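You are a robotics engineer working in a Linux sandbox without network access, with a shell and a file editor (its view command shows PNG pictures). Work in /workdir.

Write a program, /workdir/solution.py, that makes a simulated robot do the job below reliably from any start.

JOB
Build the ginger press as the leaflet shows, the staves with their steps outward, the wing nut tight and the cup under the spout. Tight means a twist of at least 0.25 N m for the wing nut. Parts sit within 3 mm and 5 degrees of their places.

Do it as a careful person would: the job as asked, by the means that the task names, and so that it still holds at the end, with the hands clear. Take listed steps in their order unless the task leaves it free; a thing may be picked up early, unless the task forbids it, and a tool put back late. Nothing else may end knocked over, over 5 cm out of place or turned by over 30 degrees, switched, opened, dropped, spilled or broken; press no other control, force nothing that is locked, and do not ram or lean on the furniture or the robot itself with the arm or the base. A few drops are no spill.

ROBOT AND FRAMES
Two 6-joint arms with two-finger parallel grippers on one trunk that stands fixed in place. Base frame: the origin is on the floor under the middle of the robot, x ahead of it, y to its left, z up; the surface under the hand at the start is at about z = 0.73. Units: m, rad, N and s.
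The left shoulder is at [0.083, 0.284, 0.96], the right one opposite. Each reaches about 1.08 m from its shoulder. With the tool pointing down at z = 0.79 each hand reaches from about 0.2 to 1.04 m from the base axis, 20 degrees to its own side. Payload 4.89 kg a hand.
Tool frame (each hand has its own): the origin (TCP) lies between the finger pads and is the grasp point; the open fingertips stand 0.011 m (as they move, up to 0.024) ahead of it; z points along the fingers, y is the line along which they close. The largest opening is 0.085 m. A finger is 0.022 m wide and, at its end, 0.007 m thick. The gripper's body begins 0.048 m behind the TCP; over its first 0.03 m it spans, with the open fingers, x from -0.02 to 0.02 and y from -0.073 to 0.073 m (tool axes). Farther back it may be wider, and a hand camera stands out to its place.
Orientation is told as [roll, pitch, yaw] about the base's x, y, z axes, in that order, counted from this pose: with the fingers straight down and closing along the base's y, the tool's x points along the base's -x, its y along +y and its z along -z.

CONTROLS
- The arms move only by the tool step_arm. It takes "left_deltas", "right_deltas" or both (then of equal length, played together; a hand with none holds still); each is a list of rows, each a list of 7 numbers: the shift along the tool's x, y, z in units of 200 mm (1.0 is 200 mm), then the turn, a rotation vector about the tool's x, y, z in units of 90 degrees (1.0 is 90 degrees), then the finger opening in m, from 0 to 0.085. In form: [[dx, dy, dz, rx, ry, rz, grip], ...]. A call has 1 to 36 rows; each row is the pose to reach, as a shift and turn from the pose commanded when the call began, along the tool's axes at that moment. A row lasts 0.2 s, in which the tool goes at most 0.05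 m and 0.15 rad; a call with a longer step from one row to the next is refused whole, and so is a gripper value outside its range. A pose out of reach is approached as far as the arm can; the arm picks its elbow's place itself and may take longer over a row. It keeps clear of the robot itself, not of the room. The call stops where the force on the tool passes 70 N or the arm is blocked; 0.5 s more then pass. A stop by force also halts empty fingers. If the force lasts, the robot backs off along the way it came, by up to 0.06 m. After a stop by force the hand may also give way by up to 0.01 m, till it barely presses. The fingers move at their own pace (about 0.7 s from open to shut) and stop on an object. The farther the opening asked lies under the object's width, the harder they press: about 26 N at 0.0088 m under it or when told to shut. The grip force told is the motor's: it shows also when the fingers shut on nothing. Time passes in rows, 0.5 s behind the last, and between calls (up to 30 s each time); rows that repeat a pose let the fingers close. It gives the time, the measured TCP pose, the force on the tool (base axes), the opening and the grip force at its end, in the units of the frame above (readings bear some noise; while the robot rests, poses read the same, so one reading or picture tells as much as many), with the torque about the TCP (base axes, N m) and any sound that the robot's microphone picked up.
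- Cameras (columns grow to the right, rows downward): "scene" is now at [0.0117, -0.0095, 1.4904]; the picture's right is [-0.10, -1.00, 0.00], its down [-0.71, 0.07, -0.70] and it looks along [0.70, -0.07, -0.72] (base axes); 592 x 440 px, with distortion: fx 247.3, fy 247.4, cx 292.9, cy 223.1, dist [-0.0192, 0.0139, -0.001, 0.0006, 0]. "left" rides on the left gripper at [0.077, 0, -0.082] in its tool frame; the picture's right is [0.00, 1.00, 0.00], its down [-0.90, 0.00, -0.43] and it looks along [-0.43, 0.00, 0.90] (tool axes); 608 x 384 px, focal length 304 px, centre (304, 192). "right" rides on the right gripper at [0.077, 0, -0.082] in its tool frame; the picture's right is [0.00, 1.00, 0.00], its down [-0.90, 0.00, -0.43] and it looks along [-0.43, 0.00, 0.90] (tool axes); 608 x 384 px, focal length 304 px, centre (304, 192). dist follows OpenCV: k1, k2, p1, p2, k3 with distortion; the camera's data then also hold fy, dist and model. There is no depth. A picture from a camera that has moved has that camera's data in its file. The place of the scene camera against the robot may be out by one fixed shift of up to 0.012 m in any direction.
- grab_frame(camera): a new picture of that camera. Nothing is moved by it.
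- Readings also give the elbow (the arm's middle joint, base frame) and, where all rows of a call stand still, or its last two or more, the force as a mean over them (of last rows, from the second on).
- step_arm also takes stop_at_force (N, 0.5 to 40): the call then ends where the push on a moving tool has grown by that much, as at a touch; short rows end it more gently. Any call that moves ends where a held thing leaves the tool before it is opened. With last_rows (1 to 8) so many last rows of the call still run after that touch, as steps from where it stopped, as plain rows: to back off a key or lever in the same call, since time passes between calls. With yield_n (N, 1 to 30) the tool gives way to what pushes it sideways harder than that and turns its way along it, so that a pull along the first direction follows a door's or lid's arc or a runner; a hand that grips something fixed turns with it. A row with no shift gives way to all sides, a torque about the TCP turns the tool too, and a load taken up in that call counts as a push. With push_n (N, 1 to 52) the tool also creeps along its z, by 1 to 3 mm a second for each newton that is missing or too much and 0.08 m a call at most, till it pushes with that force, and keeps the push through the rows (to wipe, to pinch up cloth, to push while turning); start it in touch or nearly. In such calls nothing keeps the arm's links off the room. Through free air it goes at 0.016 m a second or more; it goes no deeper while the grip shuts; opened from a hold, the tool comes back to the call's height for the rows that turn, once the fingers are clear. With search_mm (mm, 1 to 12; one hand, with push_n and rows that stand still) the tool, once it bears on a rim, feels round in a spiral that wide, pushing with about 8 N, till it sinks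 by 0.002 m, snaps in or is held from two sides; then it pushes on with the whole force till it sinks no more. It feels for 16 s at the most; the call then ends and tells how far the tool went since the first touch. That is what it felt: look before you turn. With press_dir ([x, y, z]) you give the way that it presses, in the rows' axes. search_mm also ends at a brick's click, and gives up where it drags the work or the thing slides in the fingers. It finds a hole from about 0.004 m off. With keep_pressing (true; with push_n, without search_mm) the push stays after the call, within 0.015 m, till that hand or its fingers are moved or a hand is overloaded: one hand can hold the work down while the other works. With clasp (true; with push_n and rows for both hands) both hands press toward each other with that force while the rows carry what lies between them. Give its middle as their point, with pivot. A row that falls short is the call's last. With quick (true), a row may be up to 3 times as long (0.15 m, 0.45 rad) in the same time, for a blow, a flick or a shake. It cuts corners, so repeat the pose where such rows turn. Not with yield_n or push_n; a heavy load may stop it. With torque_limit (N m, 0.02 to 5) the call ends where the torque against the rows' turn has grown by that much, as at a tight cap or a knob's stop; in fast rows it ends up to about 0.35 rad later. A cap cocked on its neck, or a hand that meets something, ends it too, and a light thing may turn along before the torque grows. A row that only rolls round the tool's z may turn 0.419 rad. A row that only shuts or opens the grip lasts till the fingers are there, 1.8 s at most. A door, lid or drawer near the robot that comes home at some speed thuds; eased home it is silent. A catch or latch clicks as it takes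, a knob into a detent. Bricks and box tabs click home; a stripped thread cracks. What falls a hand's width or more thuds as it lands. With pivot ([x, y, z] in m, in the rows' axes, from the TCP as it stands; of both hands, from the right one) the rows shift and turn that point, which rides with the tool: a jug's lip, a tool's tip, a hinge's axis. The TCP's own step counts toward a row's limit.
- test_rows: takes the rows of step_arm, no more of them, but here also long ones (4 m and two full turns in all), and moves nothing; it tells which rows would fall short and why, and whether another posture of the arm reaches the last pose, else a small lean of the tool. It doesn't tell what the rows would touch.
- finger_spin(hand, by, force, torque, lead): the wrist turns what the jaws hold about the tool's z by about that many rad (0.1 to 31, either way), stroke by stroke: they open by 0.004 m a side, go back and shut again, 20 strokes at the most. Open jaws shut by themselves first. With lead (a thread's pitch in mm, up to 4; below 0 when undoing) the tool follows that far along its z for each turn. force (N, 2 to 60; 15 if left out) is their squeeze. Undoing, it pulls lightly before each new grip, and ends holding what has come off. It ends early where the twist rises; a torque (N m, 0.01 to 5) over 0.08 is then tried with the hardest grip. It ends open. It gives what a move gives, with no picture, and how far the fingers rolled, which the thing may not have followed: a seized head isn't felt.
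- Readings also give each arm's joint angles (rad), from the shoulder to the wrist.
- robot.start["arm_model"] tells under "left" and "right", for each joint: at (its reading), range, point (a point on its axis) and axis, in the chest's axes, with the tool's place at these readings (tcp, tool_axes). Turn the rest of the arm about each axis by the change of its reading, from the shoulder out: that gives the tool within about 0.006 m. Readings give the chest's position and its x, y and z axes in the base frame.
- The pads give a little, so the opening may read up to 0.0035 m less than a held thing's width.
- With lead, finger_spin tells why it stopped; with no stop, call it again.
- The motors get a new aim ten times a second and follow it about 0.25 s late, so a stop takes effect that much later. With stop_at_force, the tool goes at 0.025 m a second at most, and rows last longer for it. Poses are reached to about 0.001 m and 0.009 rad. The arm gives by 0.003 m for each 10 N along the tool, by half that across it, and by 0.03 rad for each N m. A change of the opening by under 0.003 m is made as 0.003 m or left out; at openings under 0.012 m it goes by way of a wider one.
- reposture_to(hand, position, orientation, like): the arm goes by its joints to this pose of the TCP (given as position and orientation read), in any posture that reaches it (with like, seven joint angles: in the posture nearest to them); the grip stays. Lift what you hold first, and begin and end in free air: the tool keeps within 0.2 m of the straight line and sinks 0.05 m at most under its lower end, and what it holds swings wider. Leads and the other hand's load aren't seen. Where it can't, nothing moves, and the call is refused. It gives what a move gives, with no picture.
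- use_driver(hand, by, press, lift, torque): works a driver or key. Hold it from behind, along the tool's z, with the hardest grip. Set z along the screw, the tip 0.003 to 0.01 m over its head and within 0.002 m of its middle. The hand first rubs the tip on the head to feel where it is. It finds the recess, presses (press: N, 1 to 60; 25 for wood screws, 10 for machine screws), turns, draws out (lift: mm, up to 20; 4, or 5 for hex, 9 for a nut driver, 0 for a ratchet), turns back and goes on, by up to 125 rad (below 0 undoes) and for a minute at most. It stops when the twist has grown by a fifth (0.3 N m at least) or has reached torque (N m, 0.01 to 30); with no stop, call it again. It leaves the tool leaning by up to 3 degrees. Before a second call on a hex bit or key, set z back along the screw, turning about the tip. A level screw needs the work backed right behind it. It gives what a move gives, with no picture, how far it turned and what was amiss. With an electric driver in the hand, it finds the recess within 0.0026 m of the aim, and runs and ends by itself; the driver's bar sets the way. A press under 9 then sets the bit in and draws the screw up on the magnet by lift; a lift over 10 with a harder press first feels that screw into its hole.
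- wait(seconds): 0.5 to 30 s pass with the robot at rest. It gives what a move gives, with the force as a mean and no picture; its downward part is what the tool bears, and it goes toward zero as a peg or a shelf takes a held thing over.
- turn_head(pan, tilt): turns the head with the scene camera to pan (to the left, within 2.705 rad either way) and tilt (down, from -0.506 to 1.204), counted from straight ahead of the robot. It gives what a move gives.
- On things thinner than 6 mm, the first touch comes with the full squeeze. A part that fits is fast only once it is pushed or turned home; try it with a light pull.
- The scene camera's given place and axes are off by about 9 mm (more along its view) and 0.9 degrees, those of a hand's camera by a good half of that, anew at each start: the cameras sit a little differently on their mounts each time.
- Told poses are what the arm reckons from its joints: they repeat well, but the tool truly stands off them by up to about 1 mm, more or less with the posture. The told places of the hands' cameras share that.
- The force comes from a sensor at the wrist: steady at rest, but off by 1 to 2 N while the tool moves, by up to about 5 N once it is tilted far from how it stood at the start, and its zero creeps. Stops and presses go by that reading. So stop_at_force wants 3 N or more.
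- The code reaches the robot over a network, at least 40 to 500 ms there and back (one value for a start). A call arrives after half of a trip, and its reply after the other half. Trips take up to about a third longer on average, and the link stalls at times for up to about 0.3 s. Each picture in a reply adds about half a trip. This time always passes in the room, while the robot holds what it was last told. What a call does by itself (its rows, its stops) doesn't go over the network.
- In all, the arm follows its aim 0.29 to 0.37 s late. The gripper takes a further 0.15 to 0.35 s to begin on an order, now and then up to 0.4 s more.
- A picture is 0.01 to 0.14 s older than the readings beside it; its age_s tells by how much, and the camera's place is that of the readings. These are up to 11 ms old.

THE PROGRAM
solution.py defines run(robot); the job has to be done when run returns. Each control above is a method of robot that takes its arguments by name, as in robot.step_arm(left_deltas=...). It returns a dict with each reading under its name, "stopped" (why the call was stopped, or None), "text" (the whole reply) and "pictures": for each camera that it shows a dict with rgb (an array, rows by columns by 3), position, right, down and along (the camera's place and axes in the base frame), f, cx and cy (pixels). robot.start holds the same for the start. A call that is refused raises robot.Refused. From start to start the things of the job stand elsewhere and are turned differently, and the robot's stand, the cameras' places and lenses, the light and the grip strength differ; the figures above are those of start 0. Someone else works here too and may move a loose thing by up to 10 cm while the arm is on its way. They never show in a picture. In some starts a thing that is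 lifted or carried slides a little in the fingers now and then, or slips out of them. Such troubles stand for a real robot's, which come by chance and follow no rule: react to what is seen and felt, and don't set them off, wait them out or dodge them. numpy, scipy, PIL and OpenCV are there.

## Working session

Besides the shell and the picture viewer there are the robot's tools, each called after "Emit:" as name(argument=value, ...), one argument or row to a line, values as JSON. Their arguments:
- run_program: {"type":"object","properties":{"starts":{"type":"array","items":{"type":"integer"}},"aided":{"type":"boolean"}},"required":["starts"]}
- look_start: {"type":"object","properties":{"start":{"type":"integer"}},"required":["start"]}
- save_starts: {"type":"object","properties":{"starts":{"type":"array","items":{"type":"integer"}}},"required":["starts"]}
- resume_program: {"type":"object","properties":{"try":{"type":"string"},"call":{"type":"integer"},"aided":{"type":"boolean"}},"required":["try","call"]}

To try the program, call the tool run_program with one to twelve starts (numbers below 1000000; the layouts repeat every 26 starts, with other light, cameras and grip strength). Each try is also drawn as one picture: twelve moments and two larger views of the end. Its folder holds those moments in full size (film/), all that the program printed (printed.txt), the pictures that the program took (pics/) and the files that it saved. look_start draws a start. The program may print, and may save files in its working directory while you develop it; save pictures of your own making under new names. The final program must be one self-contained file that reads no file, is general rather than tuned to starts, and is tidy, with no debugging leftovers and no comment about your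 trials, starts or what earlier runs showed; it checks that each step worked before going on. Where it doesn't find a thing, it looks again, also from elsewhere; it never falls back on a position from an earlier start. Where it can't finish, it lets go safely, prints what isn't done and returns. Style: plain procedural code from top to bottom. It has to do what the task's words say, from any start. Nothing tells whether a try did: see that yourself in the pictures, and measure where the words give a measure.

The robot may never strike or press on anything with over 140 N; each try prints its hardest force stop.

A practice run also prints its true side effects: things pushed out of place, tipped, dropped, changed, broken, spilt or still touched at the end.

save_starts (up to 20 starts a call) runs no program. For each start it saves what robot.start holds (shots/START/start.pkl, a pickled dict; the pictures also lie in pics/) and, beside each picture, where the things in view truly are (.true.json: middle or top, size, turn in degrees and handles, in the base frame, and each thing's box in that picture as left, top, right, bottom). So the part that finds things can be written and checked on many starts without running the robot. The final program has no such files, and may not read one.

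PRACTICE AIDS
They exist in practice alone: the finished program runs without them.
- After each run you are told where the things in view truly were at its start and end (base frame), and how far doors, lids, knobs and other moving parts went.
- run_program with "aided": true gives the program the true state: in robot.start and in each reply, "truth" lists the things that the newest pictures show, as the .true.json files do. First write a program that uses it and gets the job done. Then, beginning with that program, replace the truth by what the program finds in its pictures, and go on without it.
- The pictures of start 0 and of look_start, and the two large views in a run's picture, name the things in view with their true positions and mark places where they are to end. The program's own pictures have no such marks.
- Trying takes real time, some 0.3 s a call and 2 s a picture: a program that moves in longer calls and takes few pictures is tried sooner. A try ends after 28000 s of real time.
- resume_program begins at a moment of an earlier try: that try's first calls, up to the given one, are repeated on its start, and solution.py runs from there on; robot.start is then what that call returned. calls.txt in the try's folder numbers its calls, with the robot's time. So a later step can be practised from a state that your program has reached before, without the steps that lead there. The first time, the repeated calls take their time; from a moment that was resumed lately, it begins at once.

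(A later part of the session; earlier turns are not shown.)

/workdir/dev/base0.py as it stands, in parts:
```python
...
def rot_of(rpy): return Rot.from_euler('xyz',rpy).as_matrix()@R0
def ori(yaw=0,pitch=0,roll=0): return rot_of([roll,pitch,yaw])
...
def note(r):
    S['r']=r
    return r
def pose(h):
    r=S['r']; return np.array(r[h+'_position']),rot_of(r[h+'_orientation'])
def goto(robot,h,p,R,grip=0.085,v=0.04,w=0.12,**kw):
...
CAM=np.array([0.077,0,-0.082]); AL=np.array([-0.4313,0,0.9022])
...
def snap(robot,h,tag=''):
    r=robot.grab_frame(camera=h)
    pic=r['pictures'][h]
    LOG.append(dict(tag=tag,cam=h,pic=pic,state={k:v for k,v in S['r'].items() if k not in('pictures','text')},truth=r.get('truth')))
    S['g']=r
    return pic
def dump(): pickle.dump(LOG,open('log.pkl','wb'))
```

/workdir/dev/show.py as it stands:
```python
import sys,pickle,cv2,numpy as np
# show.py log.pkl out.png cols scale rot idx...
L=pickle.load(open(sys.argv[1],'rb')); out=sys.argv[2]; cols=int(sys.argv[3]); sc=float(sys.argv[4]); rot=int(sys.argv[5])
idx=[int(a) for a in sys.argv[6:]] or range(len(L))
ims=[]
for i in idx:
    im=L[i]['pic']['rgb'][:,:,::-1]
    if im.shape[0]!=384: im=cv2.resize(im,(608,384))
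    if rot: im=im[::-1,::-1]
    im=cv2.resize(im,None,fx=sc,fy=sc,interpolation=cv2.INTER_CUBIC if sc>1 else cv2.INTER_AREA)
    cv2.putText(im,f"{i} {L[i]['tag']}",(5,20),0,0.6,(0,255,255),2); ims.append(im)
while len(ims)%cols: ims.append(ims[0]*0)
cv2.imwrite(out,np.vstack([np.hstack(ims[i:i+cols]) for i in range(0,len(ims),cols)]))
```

```bash
cd /workdir; cat >> dev/base0.py <<'E'
SIDE={'left':1,'right':-1}
def ik(h,p,R):
    s=SIDE[h]; z=R[:,2]; w2=np.array(p)-0.242*z-[0.06,0.42*s,0.96]
    rr=np.hypot(*w2[:2]); phi=np.arctan2(w2[1],w2[0])+s*np.arcsin(min(1,0.134/rr))
    u=np.array([np.cos(phi),np.sin(phi),0]); a=np.array([-u[1],u[0],0])
    d=np.cross(z,a); d/=np.linalg.norm(d); w1=w2-0.1*d
    ext=np.hypot(w1@u,w1[2])
    e=np.cross(d,z); roll=np.arctan2(-R[:,0]@e,-R[:,0]@d)
    return 0.817-ext,roll,phi
def path_to(robot,h,p,R,grip=0.085,v=0.04,w=0.12,**kw):
    p0,Ra=pose(h); r0=ik(h,p0,Ra)[1]; r1=ik(h,p,R)[1]
    if abs(r1-r0)>2.4:
        for k in (1,2):
            f=k/3; pm=p0+(np.array(p)-p0)*f; zm=Ra[:,2]*(1-f)+R[:,2]*f; zm/=np.linalg.norm(zm)
            x=np.cross([0,1,0],zm); x/=np.linalg.norm(x); Rm=np.c_[x,np.cross(zm,x),zm]
            Rm=Rm@Rot.from_rotvec([0,0,-(r0+(r1-r0)*f-ik(h,pm,Rm)[1])]).as_matrix()
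            goto(robot,h,pm,Rm,grip,v,w)
    return goto(robot,h,p,R,grip,v,w,**kw)
def look(robot,h,target,dist,R,tag='',grip=0.085):
    p=np.array(target)-R@AL*dist-R@CAM
    m=ik(h,p,R)
    if m[0]<0.003 or abs(m[1])>3.0: print('skip',tag,m); return
    path_to(robot,h,p,R,grip)
    return snap(robot,h,tag)
E
python3 - <<'E'
import sys; sys.path.insert(0,'/workdir/dev')
from base0 import *
import json
print(ik('left',[0.97, 0.1002, 0.9275],rot_of([0,-0.267,0.002])),'expect 0, q7 .206')
print(ik('left',[0.6146, 0.3797, 1.1636],ori()),0.817-np.sqrt(.425**2+.392**2+2*.425*.392*np.cos(1.396)))
print(ik('left',[0.6146, 0.3797, 1.1636],ori(1.0)),ik('right',[0.9427,-0.1578,0.82],ori()))
d=pickle.load(open('/workdir/shots/23/start.pkl','rb'))
for t in json.load(open('/workdir/shots/23/pics/000_scene.true.json'))['things']: print(t['name'],t['centre'],t['yaw'])
ims=[]
for s in (7,10,17,18,19,23):
    d=pickle.load(open(f'/workdir/shots/{s}/start.pkl','rb'))
    ims.append(np.hstack([d['pictures'][c]['rgb'][::-1,::-1,::-1][80:] for c in ('left','right')]))
cv2.imwrite('/workdir/view/a.png',np.vstack(ims))
E
```

```text
(np.float64(-9.700438464377292e-06), np.float64(0.20741579856273099), np.float64(-0.21280688648813287)) expect 0, q7 .206
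(np.float64(0.1910019303162418), np.float64(-0.17083820071145284), np.float64(0.17083820071145284)) 0.19071332215329695
(np.float64(0.1910019303162418), np.float64(0.8291617992885472), np.float64(0.17083820071145284)) (np.float64(-0.00040608812756204316), np.float64(-0.14270073815035875), np.float64(0.14270073815035875))
stave [0.703, 0.319, 0.774] -11.0
stave [0.695, 0.278, 0.774] -11.0
stave [0.687, 0.237, 0.774] -11.0
stave [0.679, 0.195, 0.774] -11.0
stave [0.671, 0.154, 0.774] -11.0
stave [0.757, 0.309, 0.774] -11.0
stave [0.749, 0.268, 0.774] -11.0
stave [0.741, 0.226, 0.774] -11.0
stave [0.733, 0.185, 0.774] -11.0
stave [0.725, 0.144, 0.774] -11.0
wide hoop [0.646, -0.056, 0.737] 87.0
narrow hoop [1.027, 0.358, 0.737] -103.0
puck of grated ginger [0.925, -0.182, 0.74] -76.0
puck of grated ginger [0.958, -0.09, 0.74] -171.0
pressing plate [0.667, -0.181, 0.744] -49.0
pressing block [0.71, -0.306, 0.738] -72.0
```

View /workdir/view/a.png

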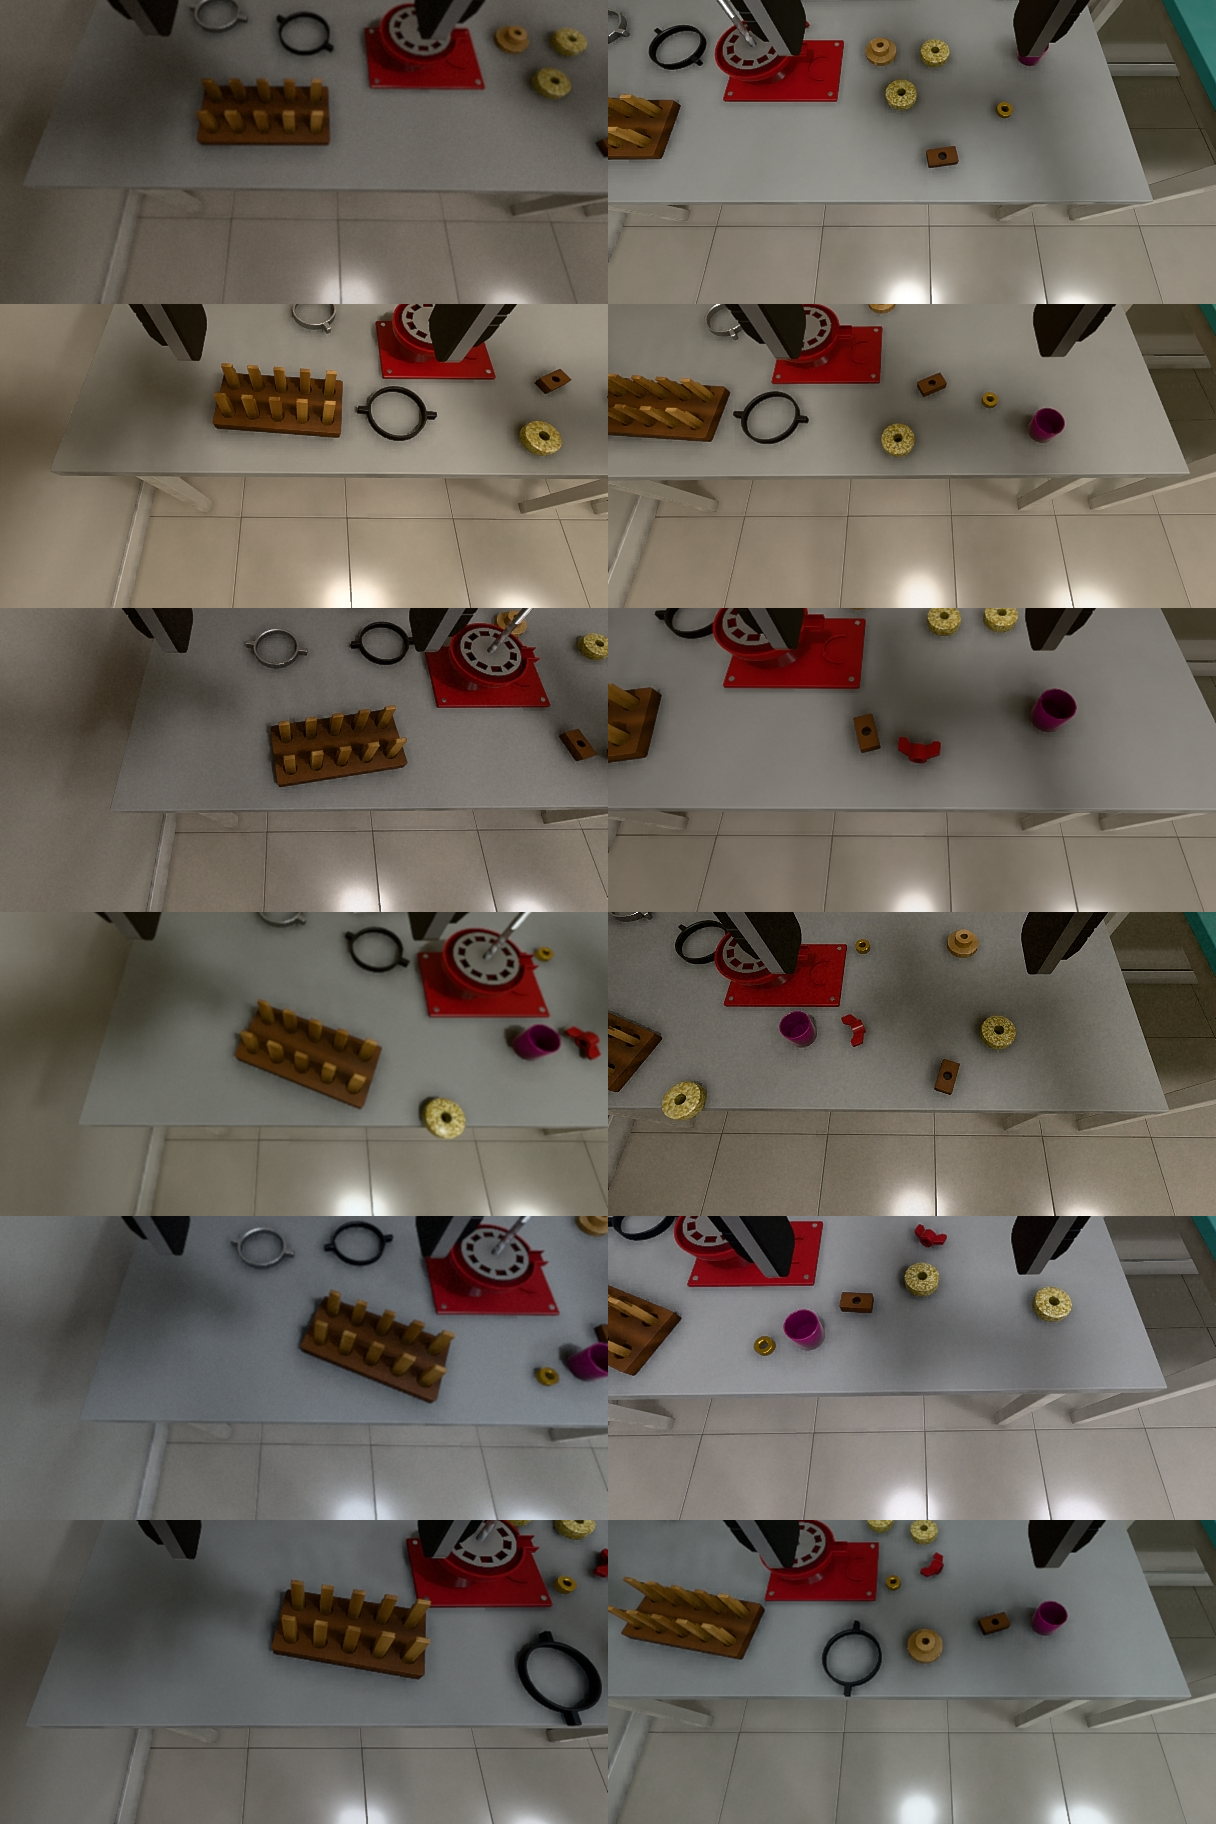

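```bash
cd /workdir; python3 - <<'E'
import pickle,json,numpy as np
d=pickle.load(open('/workdir/shots/10/start.pkl','rb')); P=d['pictures']
def ray(p,u,v): return p['right']*(u-p['cx'])/p['f']+p['down']*(v-p['cy'])/p['f']+p['along']
def hit(p,u,v,z):
    r=ray(p,u,v); return (p['position']+r*(z-p['position'][2])/r[2]).round(3)
for t in json.load(open('/workdir/shots/10/pics/000_scene.true.json'))['things']: print(t['name'],t['centre'],t['yaw'])
f=lambda x,y:(607-(x-608),383-(y-304+80))
print('washer',hit(P['right'],*f(990,398),0.742),'cup',hit(P['right'],*f(1047,421),0.77),'puck',hit(P['right'],*f(898,438),0.75))
print('nut',hit(P['scene'],130+341/1.5,110+(419-300)/1.5,0.74),'puck2',hit(P['scene'],130+317/1.5,110+(420-300)/1.5,0.745),'press',hit(P['scene'],130+242/1.5,110+(443-300)/1.5,0.80))
print(d['left_position'],d['right_position'])
E
```

```text
stave [0.68, 0.344, 0.774] -4.0
stave [0.677, 0.302, 0.774] -4.0
stave [0.674, 0.26, 0.774] -4.0
stave [0.671, 0.218, 0.774] -4.0
stave [0.668, 0.176, 0.774] -4.0
stave [0.735, 0.34, 0.774] -4.0
stave [0.732, 0.298, 0.774] -4.0
stave [0.729, 0.256, 0.774] -4.0
stave [0.726, 0.214, 0.774] -4.0
stave [0.723, 0.172, 0.774] -4.0
wide hoop [0.687, 0.054, 0.737] 175.0
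narrow hoop [0.926, 0.196, 0.737] -62.0
puck of grated ginger [1.025, -0.245, 0.74] 105.0
puck of grated ginger [0.64, -0.177, 0.74] -6.0
pressing plate [0.972, -0.136, 0.744] -24.0
pressing block [0.753, -0.24, 0.738] 116.0
washer [ 0.716 -0.353  0.742] cup [ 0.656 -0.437  0.77 ] puck [ 0.633 -0.184  0.75 ]
nut [ 1.01  -0.315  0.74 ] puck2 [ 0.999 -0.236  0.745] press [0.825 0.    0.8  ]
[0.5203, 0.2081, 1.1322] [0.5208, -0.2064, 1.1589]
```

```bash
cd /workdir; cat dev/base0.py > solution.py; cat >> solution.py <<'E'
def tool(yaw,tilt):
    # yaw of the tool, tilt about its closing axis (positive: fingers lean away from the camera's side)
    return ori(np.radians(yaw),np.radians(-tilt))
def run(robot):
    note(robot.start)
    C=np.array([0.80,-0.01,0.81])
    goto(robot,'right',[0.5,-0.45,1.1],ori())
    h='left'
    for yaw,tilt,d in ((0,0,.26),(-45,0,.25),(-90,0,.25),(-135,0,.25),(-170,0,.25),(-90,-20,.25),(-90,25,.27),(-30,-20,.25),(0,30,.29),(45,0,.25),(90,0,.25),(90,20,.27),(20,-15,.33)):
        look(robot,h,C,d,tool(yaw,tilt),'press')
    goto(robot,h,[0.7,0.1,1.02],ori())
    look(robot,h,[0.80,-0.02,0.80],0.22,tool(0,42),'pressside')
    goto(robot,h,[0.7,0.26,1.0],ori())
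    for yaw,tilt,d in ((0,0,.19),(0,-25,.17),(90,0,.21),(90,30,.23),(-90,0,.21),(-90,30,.23),(-180,0,.19),(-180,25,.2),(-135,10,0.19)):
        look(robot,h,[0.70,0.258,0.79],d,tool(yaw,tilt),'rack')
    goto(robot,h,[0.68,0.1,1.0],tool(-150,0))
    for yaw,tilt,d in ((-100,0,.24),(0,0,.2),(0,20,.21),(60,0,.19)):
        look(robot,h,[0.687,0.054,0.74],d,tool(yaw,tilt),'wide')
    goto(robot,h,[0.8,0.2,1.0],ori())
    for yaw,tilt,d in ((0,0,.18),(-90,0,.17),(-90,25,.19),(28,20,.23)):
        look(robot,h,[0.926,0.196,0.74],d,tool(yaw,tilt),'narrow')
    goto(robot,h,[0.8,0.2,1.05],ori())
    goto(robot,h,[0.55,0.3,1.1],ori())
    h='right'
    for yaw,tilt,d in ((0,0,.26),(45,0,.25),(90,0,.25),(135,0,.25),(170,0,.25),(90,-20,.25),(90,25,.27),(30,-20,.25),(0,30,.29),(-45,0,.25),(-90,0,.25),(-20,-15,.33)):
        look(robot,h,C,d,tool(yaw,tilt),'press')
    goto(robot,h,[0.75,-0.15,1.02],tool(60,0))
    look(robot,h,[0.80,-0.09,0.77],0.19,tool(90,20),'spout')
    look(robot,h,[0.80,-0.06,0.79],0.22,tool(90,40),'spout')
    goto(robot,h,[0.75,-0.2,1.0],tool(0,0))
    for n,p in dict(block=[0.753,-0.24,0.74],puck=[0.64,-0.177,0.74],washer=[0.72,-0.35,0.74],cup=[0.66,-0.435,0.765]).items():
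        for yaw,tilt,d in ((0,-25,.15),(0,25,.17),(90,0,.15),(90,35,.19),(-90,10,.16)):
            look(robot,h,p,d,tool(yaw,tilt),n)
    goto(robot,h,[0.85,-0.3,0.95],tool(0,0))
    for n,p in dict(nut=[1.02,-0.325,0.74],plate=[0.972,-0.136,0.745]).items():
        for yaw,tilt,d in ((10,10,.16),(10,30,.18),(50,25,.17),(-40,25,.17),(175,-25,.15),(150,-40,.15)):
            look(robot,h,p,d,tool(yaw,tilt),n)
    goto(robot,h,[0.8,-0.25,1.0],tool(120,0))
    # the right gripper from the left camera
    for yaw in (90,0,-90):
        path_to(robot,'right',[0.62,-0.08,1.0],tool(yaw,0))
        for g in (0.085,0.04,0.008,0.0):
            goto(robot,'right',[0.62,-0.08,1.0],tool(yaw,0),grip=g); note(robot.wait(seconds=1))
            if g==0.085: look(robot,'left',[0.62,-0.08,1.06],0.30,tool(-90,60),'gr')
            else: snap(robot,'left','gr%g'%g)
            if yaw==90: snap(robot,'right','self%g'%g)
            if yaw==-90: break
    look(robot,'left',[0.62,-0.08,1.14],0.48,tool(-90,64),'arm')
    snap(robot,'scene')
    dump()
E
```

```text
(no output)
```

Emit:
run_program(
  starts=[10],
)

```text
start 10: the program ran to its end; ended at 309 s after 199 calls; force stops 0; side effects: none; picture: runs/005_start10/film.png
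truly, at the start (base frame, m): stave middle [0.68, 0.344, 0.774], turned -4.0 degrees; stave middle [0.677, 0.302, 0.774], turned -4.0 degrees; stave middle [0.674, 0.26, 0.774], turned -4.0 degrees; stave middle [0.671, 0.218, 0.774], turned -4.0 degrees; stave middle [0.668, 0.176, 0.774], turned -4.0 degrees; stave middle [0.735, 0.34, 0.774], turned -4.0 degrees; stave middle [0.732, 0.298, 0.774], turned -4.0 degrees; stave middle [0.729, 0.256, 0.774], turned -4.0 degrees; stave middle [0.726, 0.214, 0.774], turned -4.0 degrees; stave middle [0.723, 0.172, 0.774], turned -4.0 degrees; wide hoop middle [0.687, 0.054, 0.737], turned 175.0 degrees; narrow hoop middle [0.926, 0.196, 0.737], turned -62.0 degrees; puck of grated ginger middle [1.025, -0.245, 0.74], turned 105.0 degrees; puck of grated ginger middle [0.64, -0.177, 0.74], turned -6.0 degrees; pressing plate middle [0.972, -0.136, 0.744], turned -24.0 degrees; pressing block middle [0.753, -0.24, 0.738], turned 116.0 degrees
truly, at the end (base frame, m): stave middle [0.68, 0.344, 0.774], turned -4.0 degrees; stave middle [0.677, 0.302, 0.774], turned -4.0 degrees; stave middle [0.674, 0.26, 0.774], turned -4.0 degrees; stave middle [0.671, 0.218, 0.774], turned -4.0 degrees; stave middle [0.668, 0.176, 0.774], turned -4.0 degrees; stave middle [0.735, 0.34, 0.774], turned -4.0 degrees; stave middle [0.732, 0.298, 0.774], turned -4.0 degrees; stave middle [0.729, 0.256, 0.774], turned -4.0 degrees; stave middle [0.726, 0.214, 0.774], turned -4.0 degrees; stave middle [0.723, 0.172, 0.774], turned -4.0 degrees; wide hoop middle [0.687, 0.054, 0.737], turned 175.0 degrees; narrow hoop middle [0.926, 0.196, 0.737], turned -62.0 degrees; puck of grated ginger middle [1.025, -0.245, 0.74], turned 105.0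 degrees; puck of grated ginger middle [0.64, -0.177, 0.74], turned -6.0 degrees; pressing plate middle [0.972, -0.136, 0.744], turned -24.0 degrees; pressing block middle [0.753, -0.24, 0.738], turned 116.0 degrees
3048  0.7841] err [-0.2  1.   0.2] [-0.0021  0.0004  0.0004] None []
right goto [ 0.9821 -0.3031  0.7729] err [ 0.1 -0.5 -0.4] [0.0001 0.0047 0.0031] None []
right goto [ 0.9778 -0.2479  0.7843] err [ 0.3  0.2 -0.3] [-0.0007 -0.002  -0.0004] None []
right goto [ 0.9735 -0.1922  0.796 ] err [-0.3  0.2  0.2] [ 0.0015  0.001  -0.0011] None []
right goto [ 0.9691 -0.1365  0.8078] err [ 0.3 -0.2 -0.2] [ 0.0003 -0.0014 -0.0015] None []
right goto [ 0.9319 -0.1431  0.8143] err [-0.7 -0.3  1.4] [-0.004  -0.0021 -0.001 ] None []
right goto [ 0.9548 -0.1566  0.8112] err [ 0.5  0.3 -0.9] [0.0038 0.0051 0.0043] None []
right goto [ 0.9514 -0.1188  0.8112] err [-0.   0.1 -0.6] [ 0.0003 -0.0024 -0.004 ] None []
right goto [ 0.9471 -0.1235  0.8031] err [-0.3 -0.1  0.6] [-0.0038 -0.0034  0.0042] None []
right goto [ 0.9428 -0.1283  0.7956] err [-0.1  0.4  0.3] [0.0003 0.0035 0.0005] None []
right goto [ 0.9384 -0.1331  0.7881] err [ 0.7 -0.3 -0.4] [-0.0001 -0.0017 -0.0013] None []
right goto [ 0.9341 -0.1141  0.7779] err [-0.7  0.8 -0. ] [ 0.0026  0.0044 -0.002 ] None []
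right goto [ 0.8  -0.25  1.  ] err [-0.9 -0.8 -0.3] [-0.0026 -0.0096 -0.0004] None []
right goto [ 0.62 -0.08  1.  ] err [ 0.2 -0.2  1.8] [ 0.002   0.005  -0.0018] None []
right goto [ 0.62 -0.08  1.  ] err [-0.1 -0.3 -0.6] [ 0.002  -0.     -0.0018] None []
left goto [0.62   0.1096 1.109 ] err [-1.1  0.1 -0.2] [0.0002 0.0025 0.0025] None []
right goto [ 0.62 -0.08  1.  ] err [ 0.1  0.7 -0.4] [ 0.002  -0.002   0.0082] None []
right goto [ 0.62 -0.08  1.  ] err [0.3 0.  0.5] [-0.005   0.004  -0.0048] None []
right goto [ 0.62 -0.08  1.  ] err [ 0.3 -0.1 -0.2] [0.003  0.003  0.0032] None []
right goto [ 0.62 -0.08  1.  ] err [-0.6 -0.2  0. ] [ 0.002 -0.    -0.005] None []
right goto [ 0.62 -0.08  1.  ] err [0.4 0.1 0. ] [-0.007 -0.     0.005] None []
left goto [0.62   0.1096 1.109 ] err [ 0.2 -0.6 -0.2] [-0.0018  0.0025 -0.0055] None []
right goto [ 0.62 -0.08  1.  ] err [0.  0.  0.1] [ 0.002 -0.    -0.002] None []
right goto [ 0.62 -0.08  1.  ] err [0.  0.  0.1] [ 0.002 -0.    -0.002] None []
right goto [ 0.62 -0.08  1.  ] err [0.  0.  0.1] [ 0.002 -0.    -0.002] None []
right goto [ 0.62 -0.08  1.  ] err [ 0.  -0.1  0.1] [0.002  0.     0.0048] None []
right goto [ 0.62 -0.08  1.  ] err [0.1 0.  0.2] [-0.007  -0.      0.0038] None []
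left goto [0.62   0.1096 1.109 ] err [ 0.1  0.2 -0.4] [ 0.0072 -0.0051  0.0014] None []
left goto [0.62   0.2925 1.177 ] err [-0.4  0.1 -0.1] [-0.004  -0.0043 -0.0002] None []
```

```bash
cd /workdir; cp runs/005_start10/log.pkl dev/log10.pkl; grep -c skip runs/005_start10/printed.txt; python3 - <<'E'
import pickle
L=pickle.load(open('/workdir/dev/log10.pkl','rb'))
print(' '.join(f"{i}:{l['cam'][0]}:{l['tag']}" for i,l in enumerate(L)))
for l in L:
    if l['tag'].startswith('self'): print(l['tag'],l['state']['right_grip_width'],l['state']['right_gripper_force'])
E
```

```text
11
0:l:press 1:l:press 2:l:press 3:l:press 4:l:press 5:l:press 6:l:press 7:l:press 8:l:press 9:l:pressside 10:l:rack 11:l:rack 12:l:rack 13:l:rack 14:l:rack 15:l:rack 16:l:rack 17:l:wide 18:l:wide 19:l:wide 20:l:wide 21:l:narrow 22:l:narrow 23:l:narrow 24:l:narrow 25:r:press 26:r:press 27:r:press 28:r:press 29:r:press 30:r:press 31:r:press 32:r:press 33:r:press 34:r:spout 35:r:spout 36:r:block 37:r:block 38:r:block 39:r:block 40:r:block 41:r:puck 42:r:puck 43:r:puck 44:r:puck 45:r:puck 46:r:washer 47:r:washer 48:r:washer 49:r:washer 50:r:washer 51:r:cup 52:r:cup 53:r:cup 54:r:cup 55:r:cup 56:r:nut 57:r:nut 58:r:nut 59:r:nut 60:r:plate 61:r:plate 62:r:plate 63:r:plate 64:r:plate 65:r:plate 66:l:gr 67:r:self0.085 68:l:gr0.04 69:r:self0.04 70:l:gr0.008 71:r:self0.008 72:l:gr0 73:r:self0 74:l:gr 75:l:gr0.04 76:l:gr0.008 77:l:gr0 78:l:gr 79:l:arm 80:s:
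self0.085 0.0851 0.1
self0.04 0.0401 0.1
self0.008 0.0084 0.0
self0 0.0 30.1
```

```bash
cd /workdir; python3 dev/show.py dev/log10.pkl view/a.png 3 1.0 1 66 70 74 76 78 79 69 71 73
```

```text
(no output)
```

View /workdir/view/a.png

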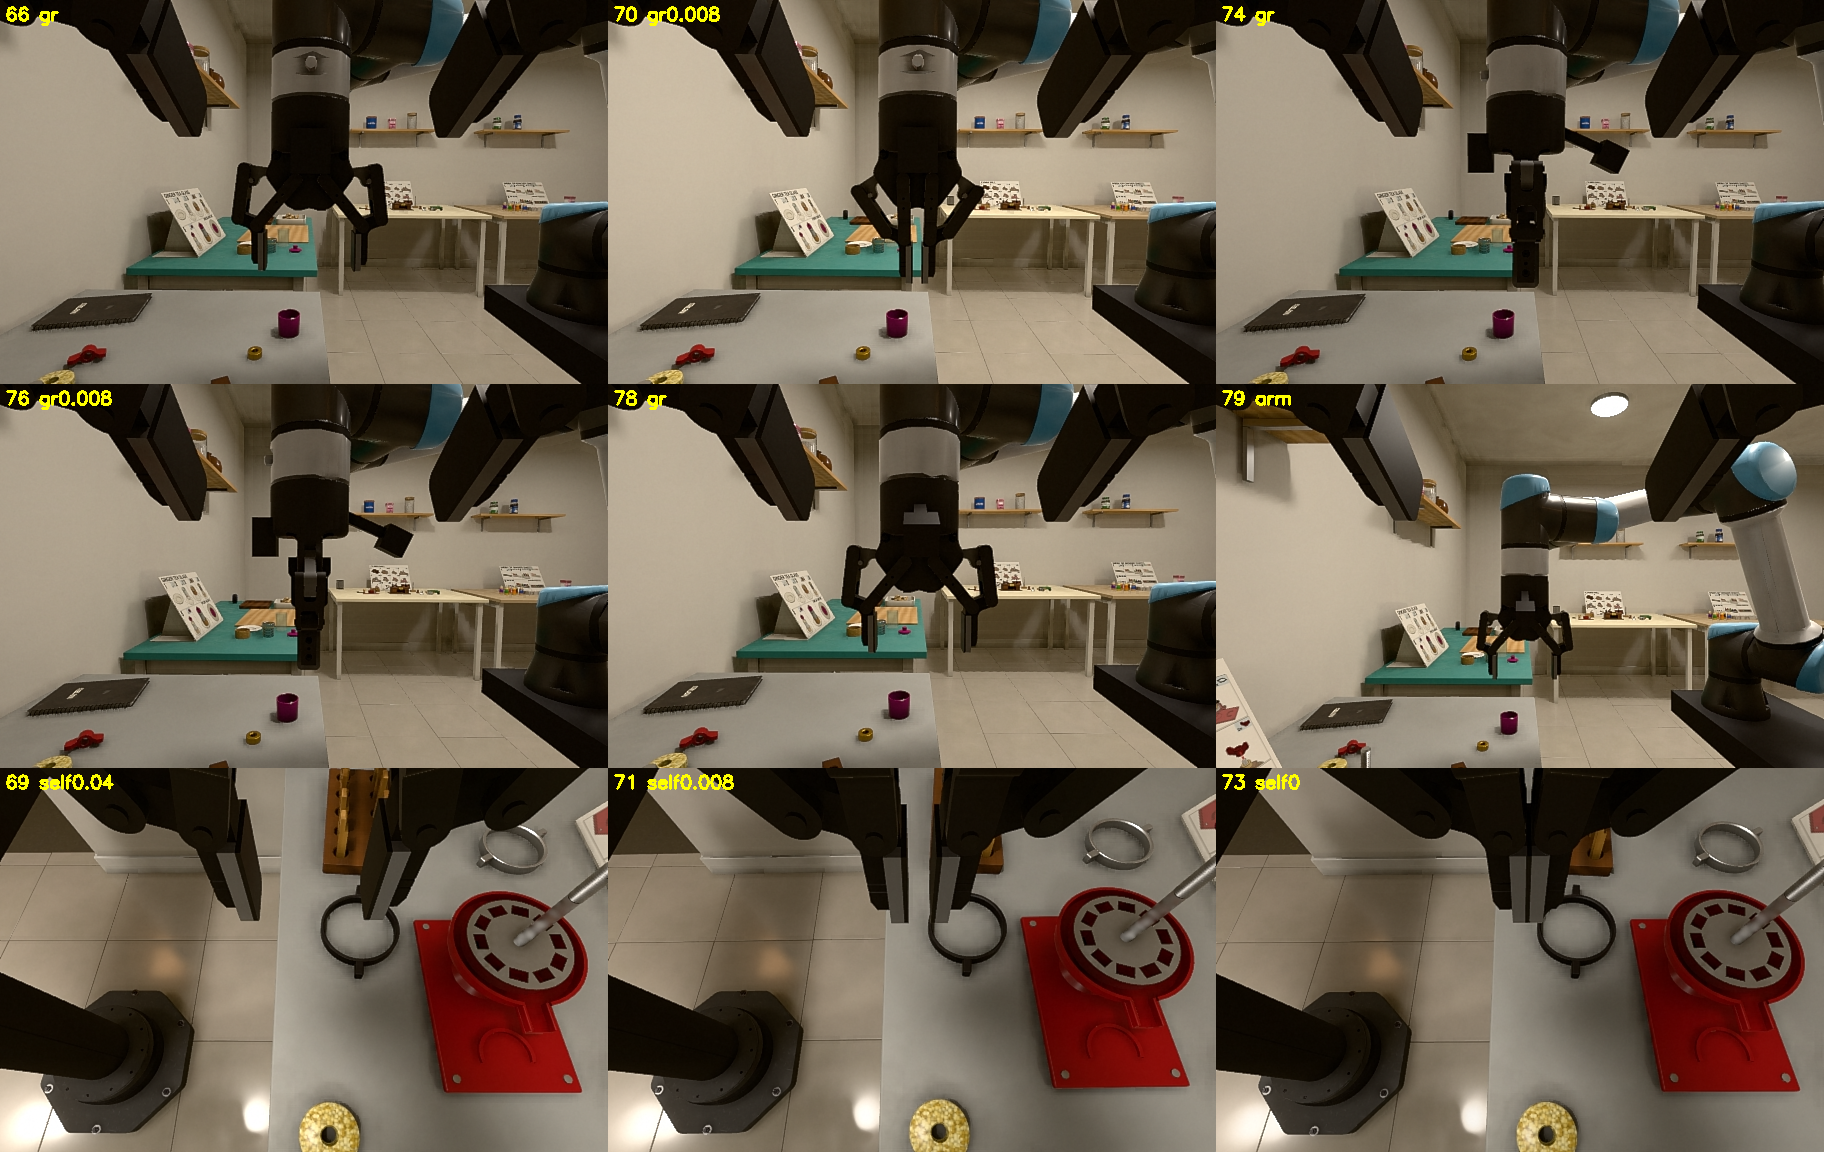

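```bash
cd /workdir; cat > dev/crop.py <<'E'
import sys,pickle,cv2,numpy as np
# crop.py log out cols scale w h idx[:cx:cy]...
L=pickle.load(open(sys.argv[1],'rb')); out=sys.argv[2]; cols=int(sys.argv[3]); sc=float(sys.argv[4]); w=int(sys.argv[5]); h=int(sys.argv[6])
ims=[]
for a in sys.argv[7:]:
    a=[int(x) for x in a.split(':')]; i=a[0]; cx,cy=a[1:3] if len(a)>1 else (304,192)
    im=L[i]['pic']['rgb'][::-1,::-1,::-1]
    im=cv2.getRectSubPix(np.ascontiguousarray(im),(w,h),(cx+.5*((w+1)%2),cy+.5*((h+1)%2)))
    im=(255*(im/255.)**0.75).astype(np.uint8)
    im=cv2.resize(im,None,fx=sc,fy=sc,interpolation=cv2.INTER_CUBIC)
    cv2.putText(im,f"{i} {L[i].get('tag','')}",(5,20),0,0.6,(0,255,255),2); ims.append(im)
while len(ims)%cols: ims.append(ims[0]*0)
cv2.imwrite(out,np.vstack([np.hstack(ims[i:i+cols]) for i in range(0,len(ims),cols)]))
E
python3 dev/crop.py dev/log10.pkl view/a.png 3 2.2 280 260 0:320:180 9:304:170 34:304:180 35:304:170 13:304:200 15:304:200;  python3 dev/crop.py dev/log10.pkl view/b.png 5 2.4 150 140 37 39 42 44 47 49 52 54 56 57 58 59 60 61 63
```

```text
(no output)
```

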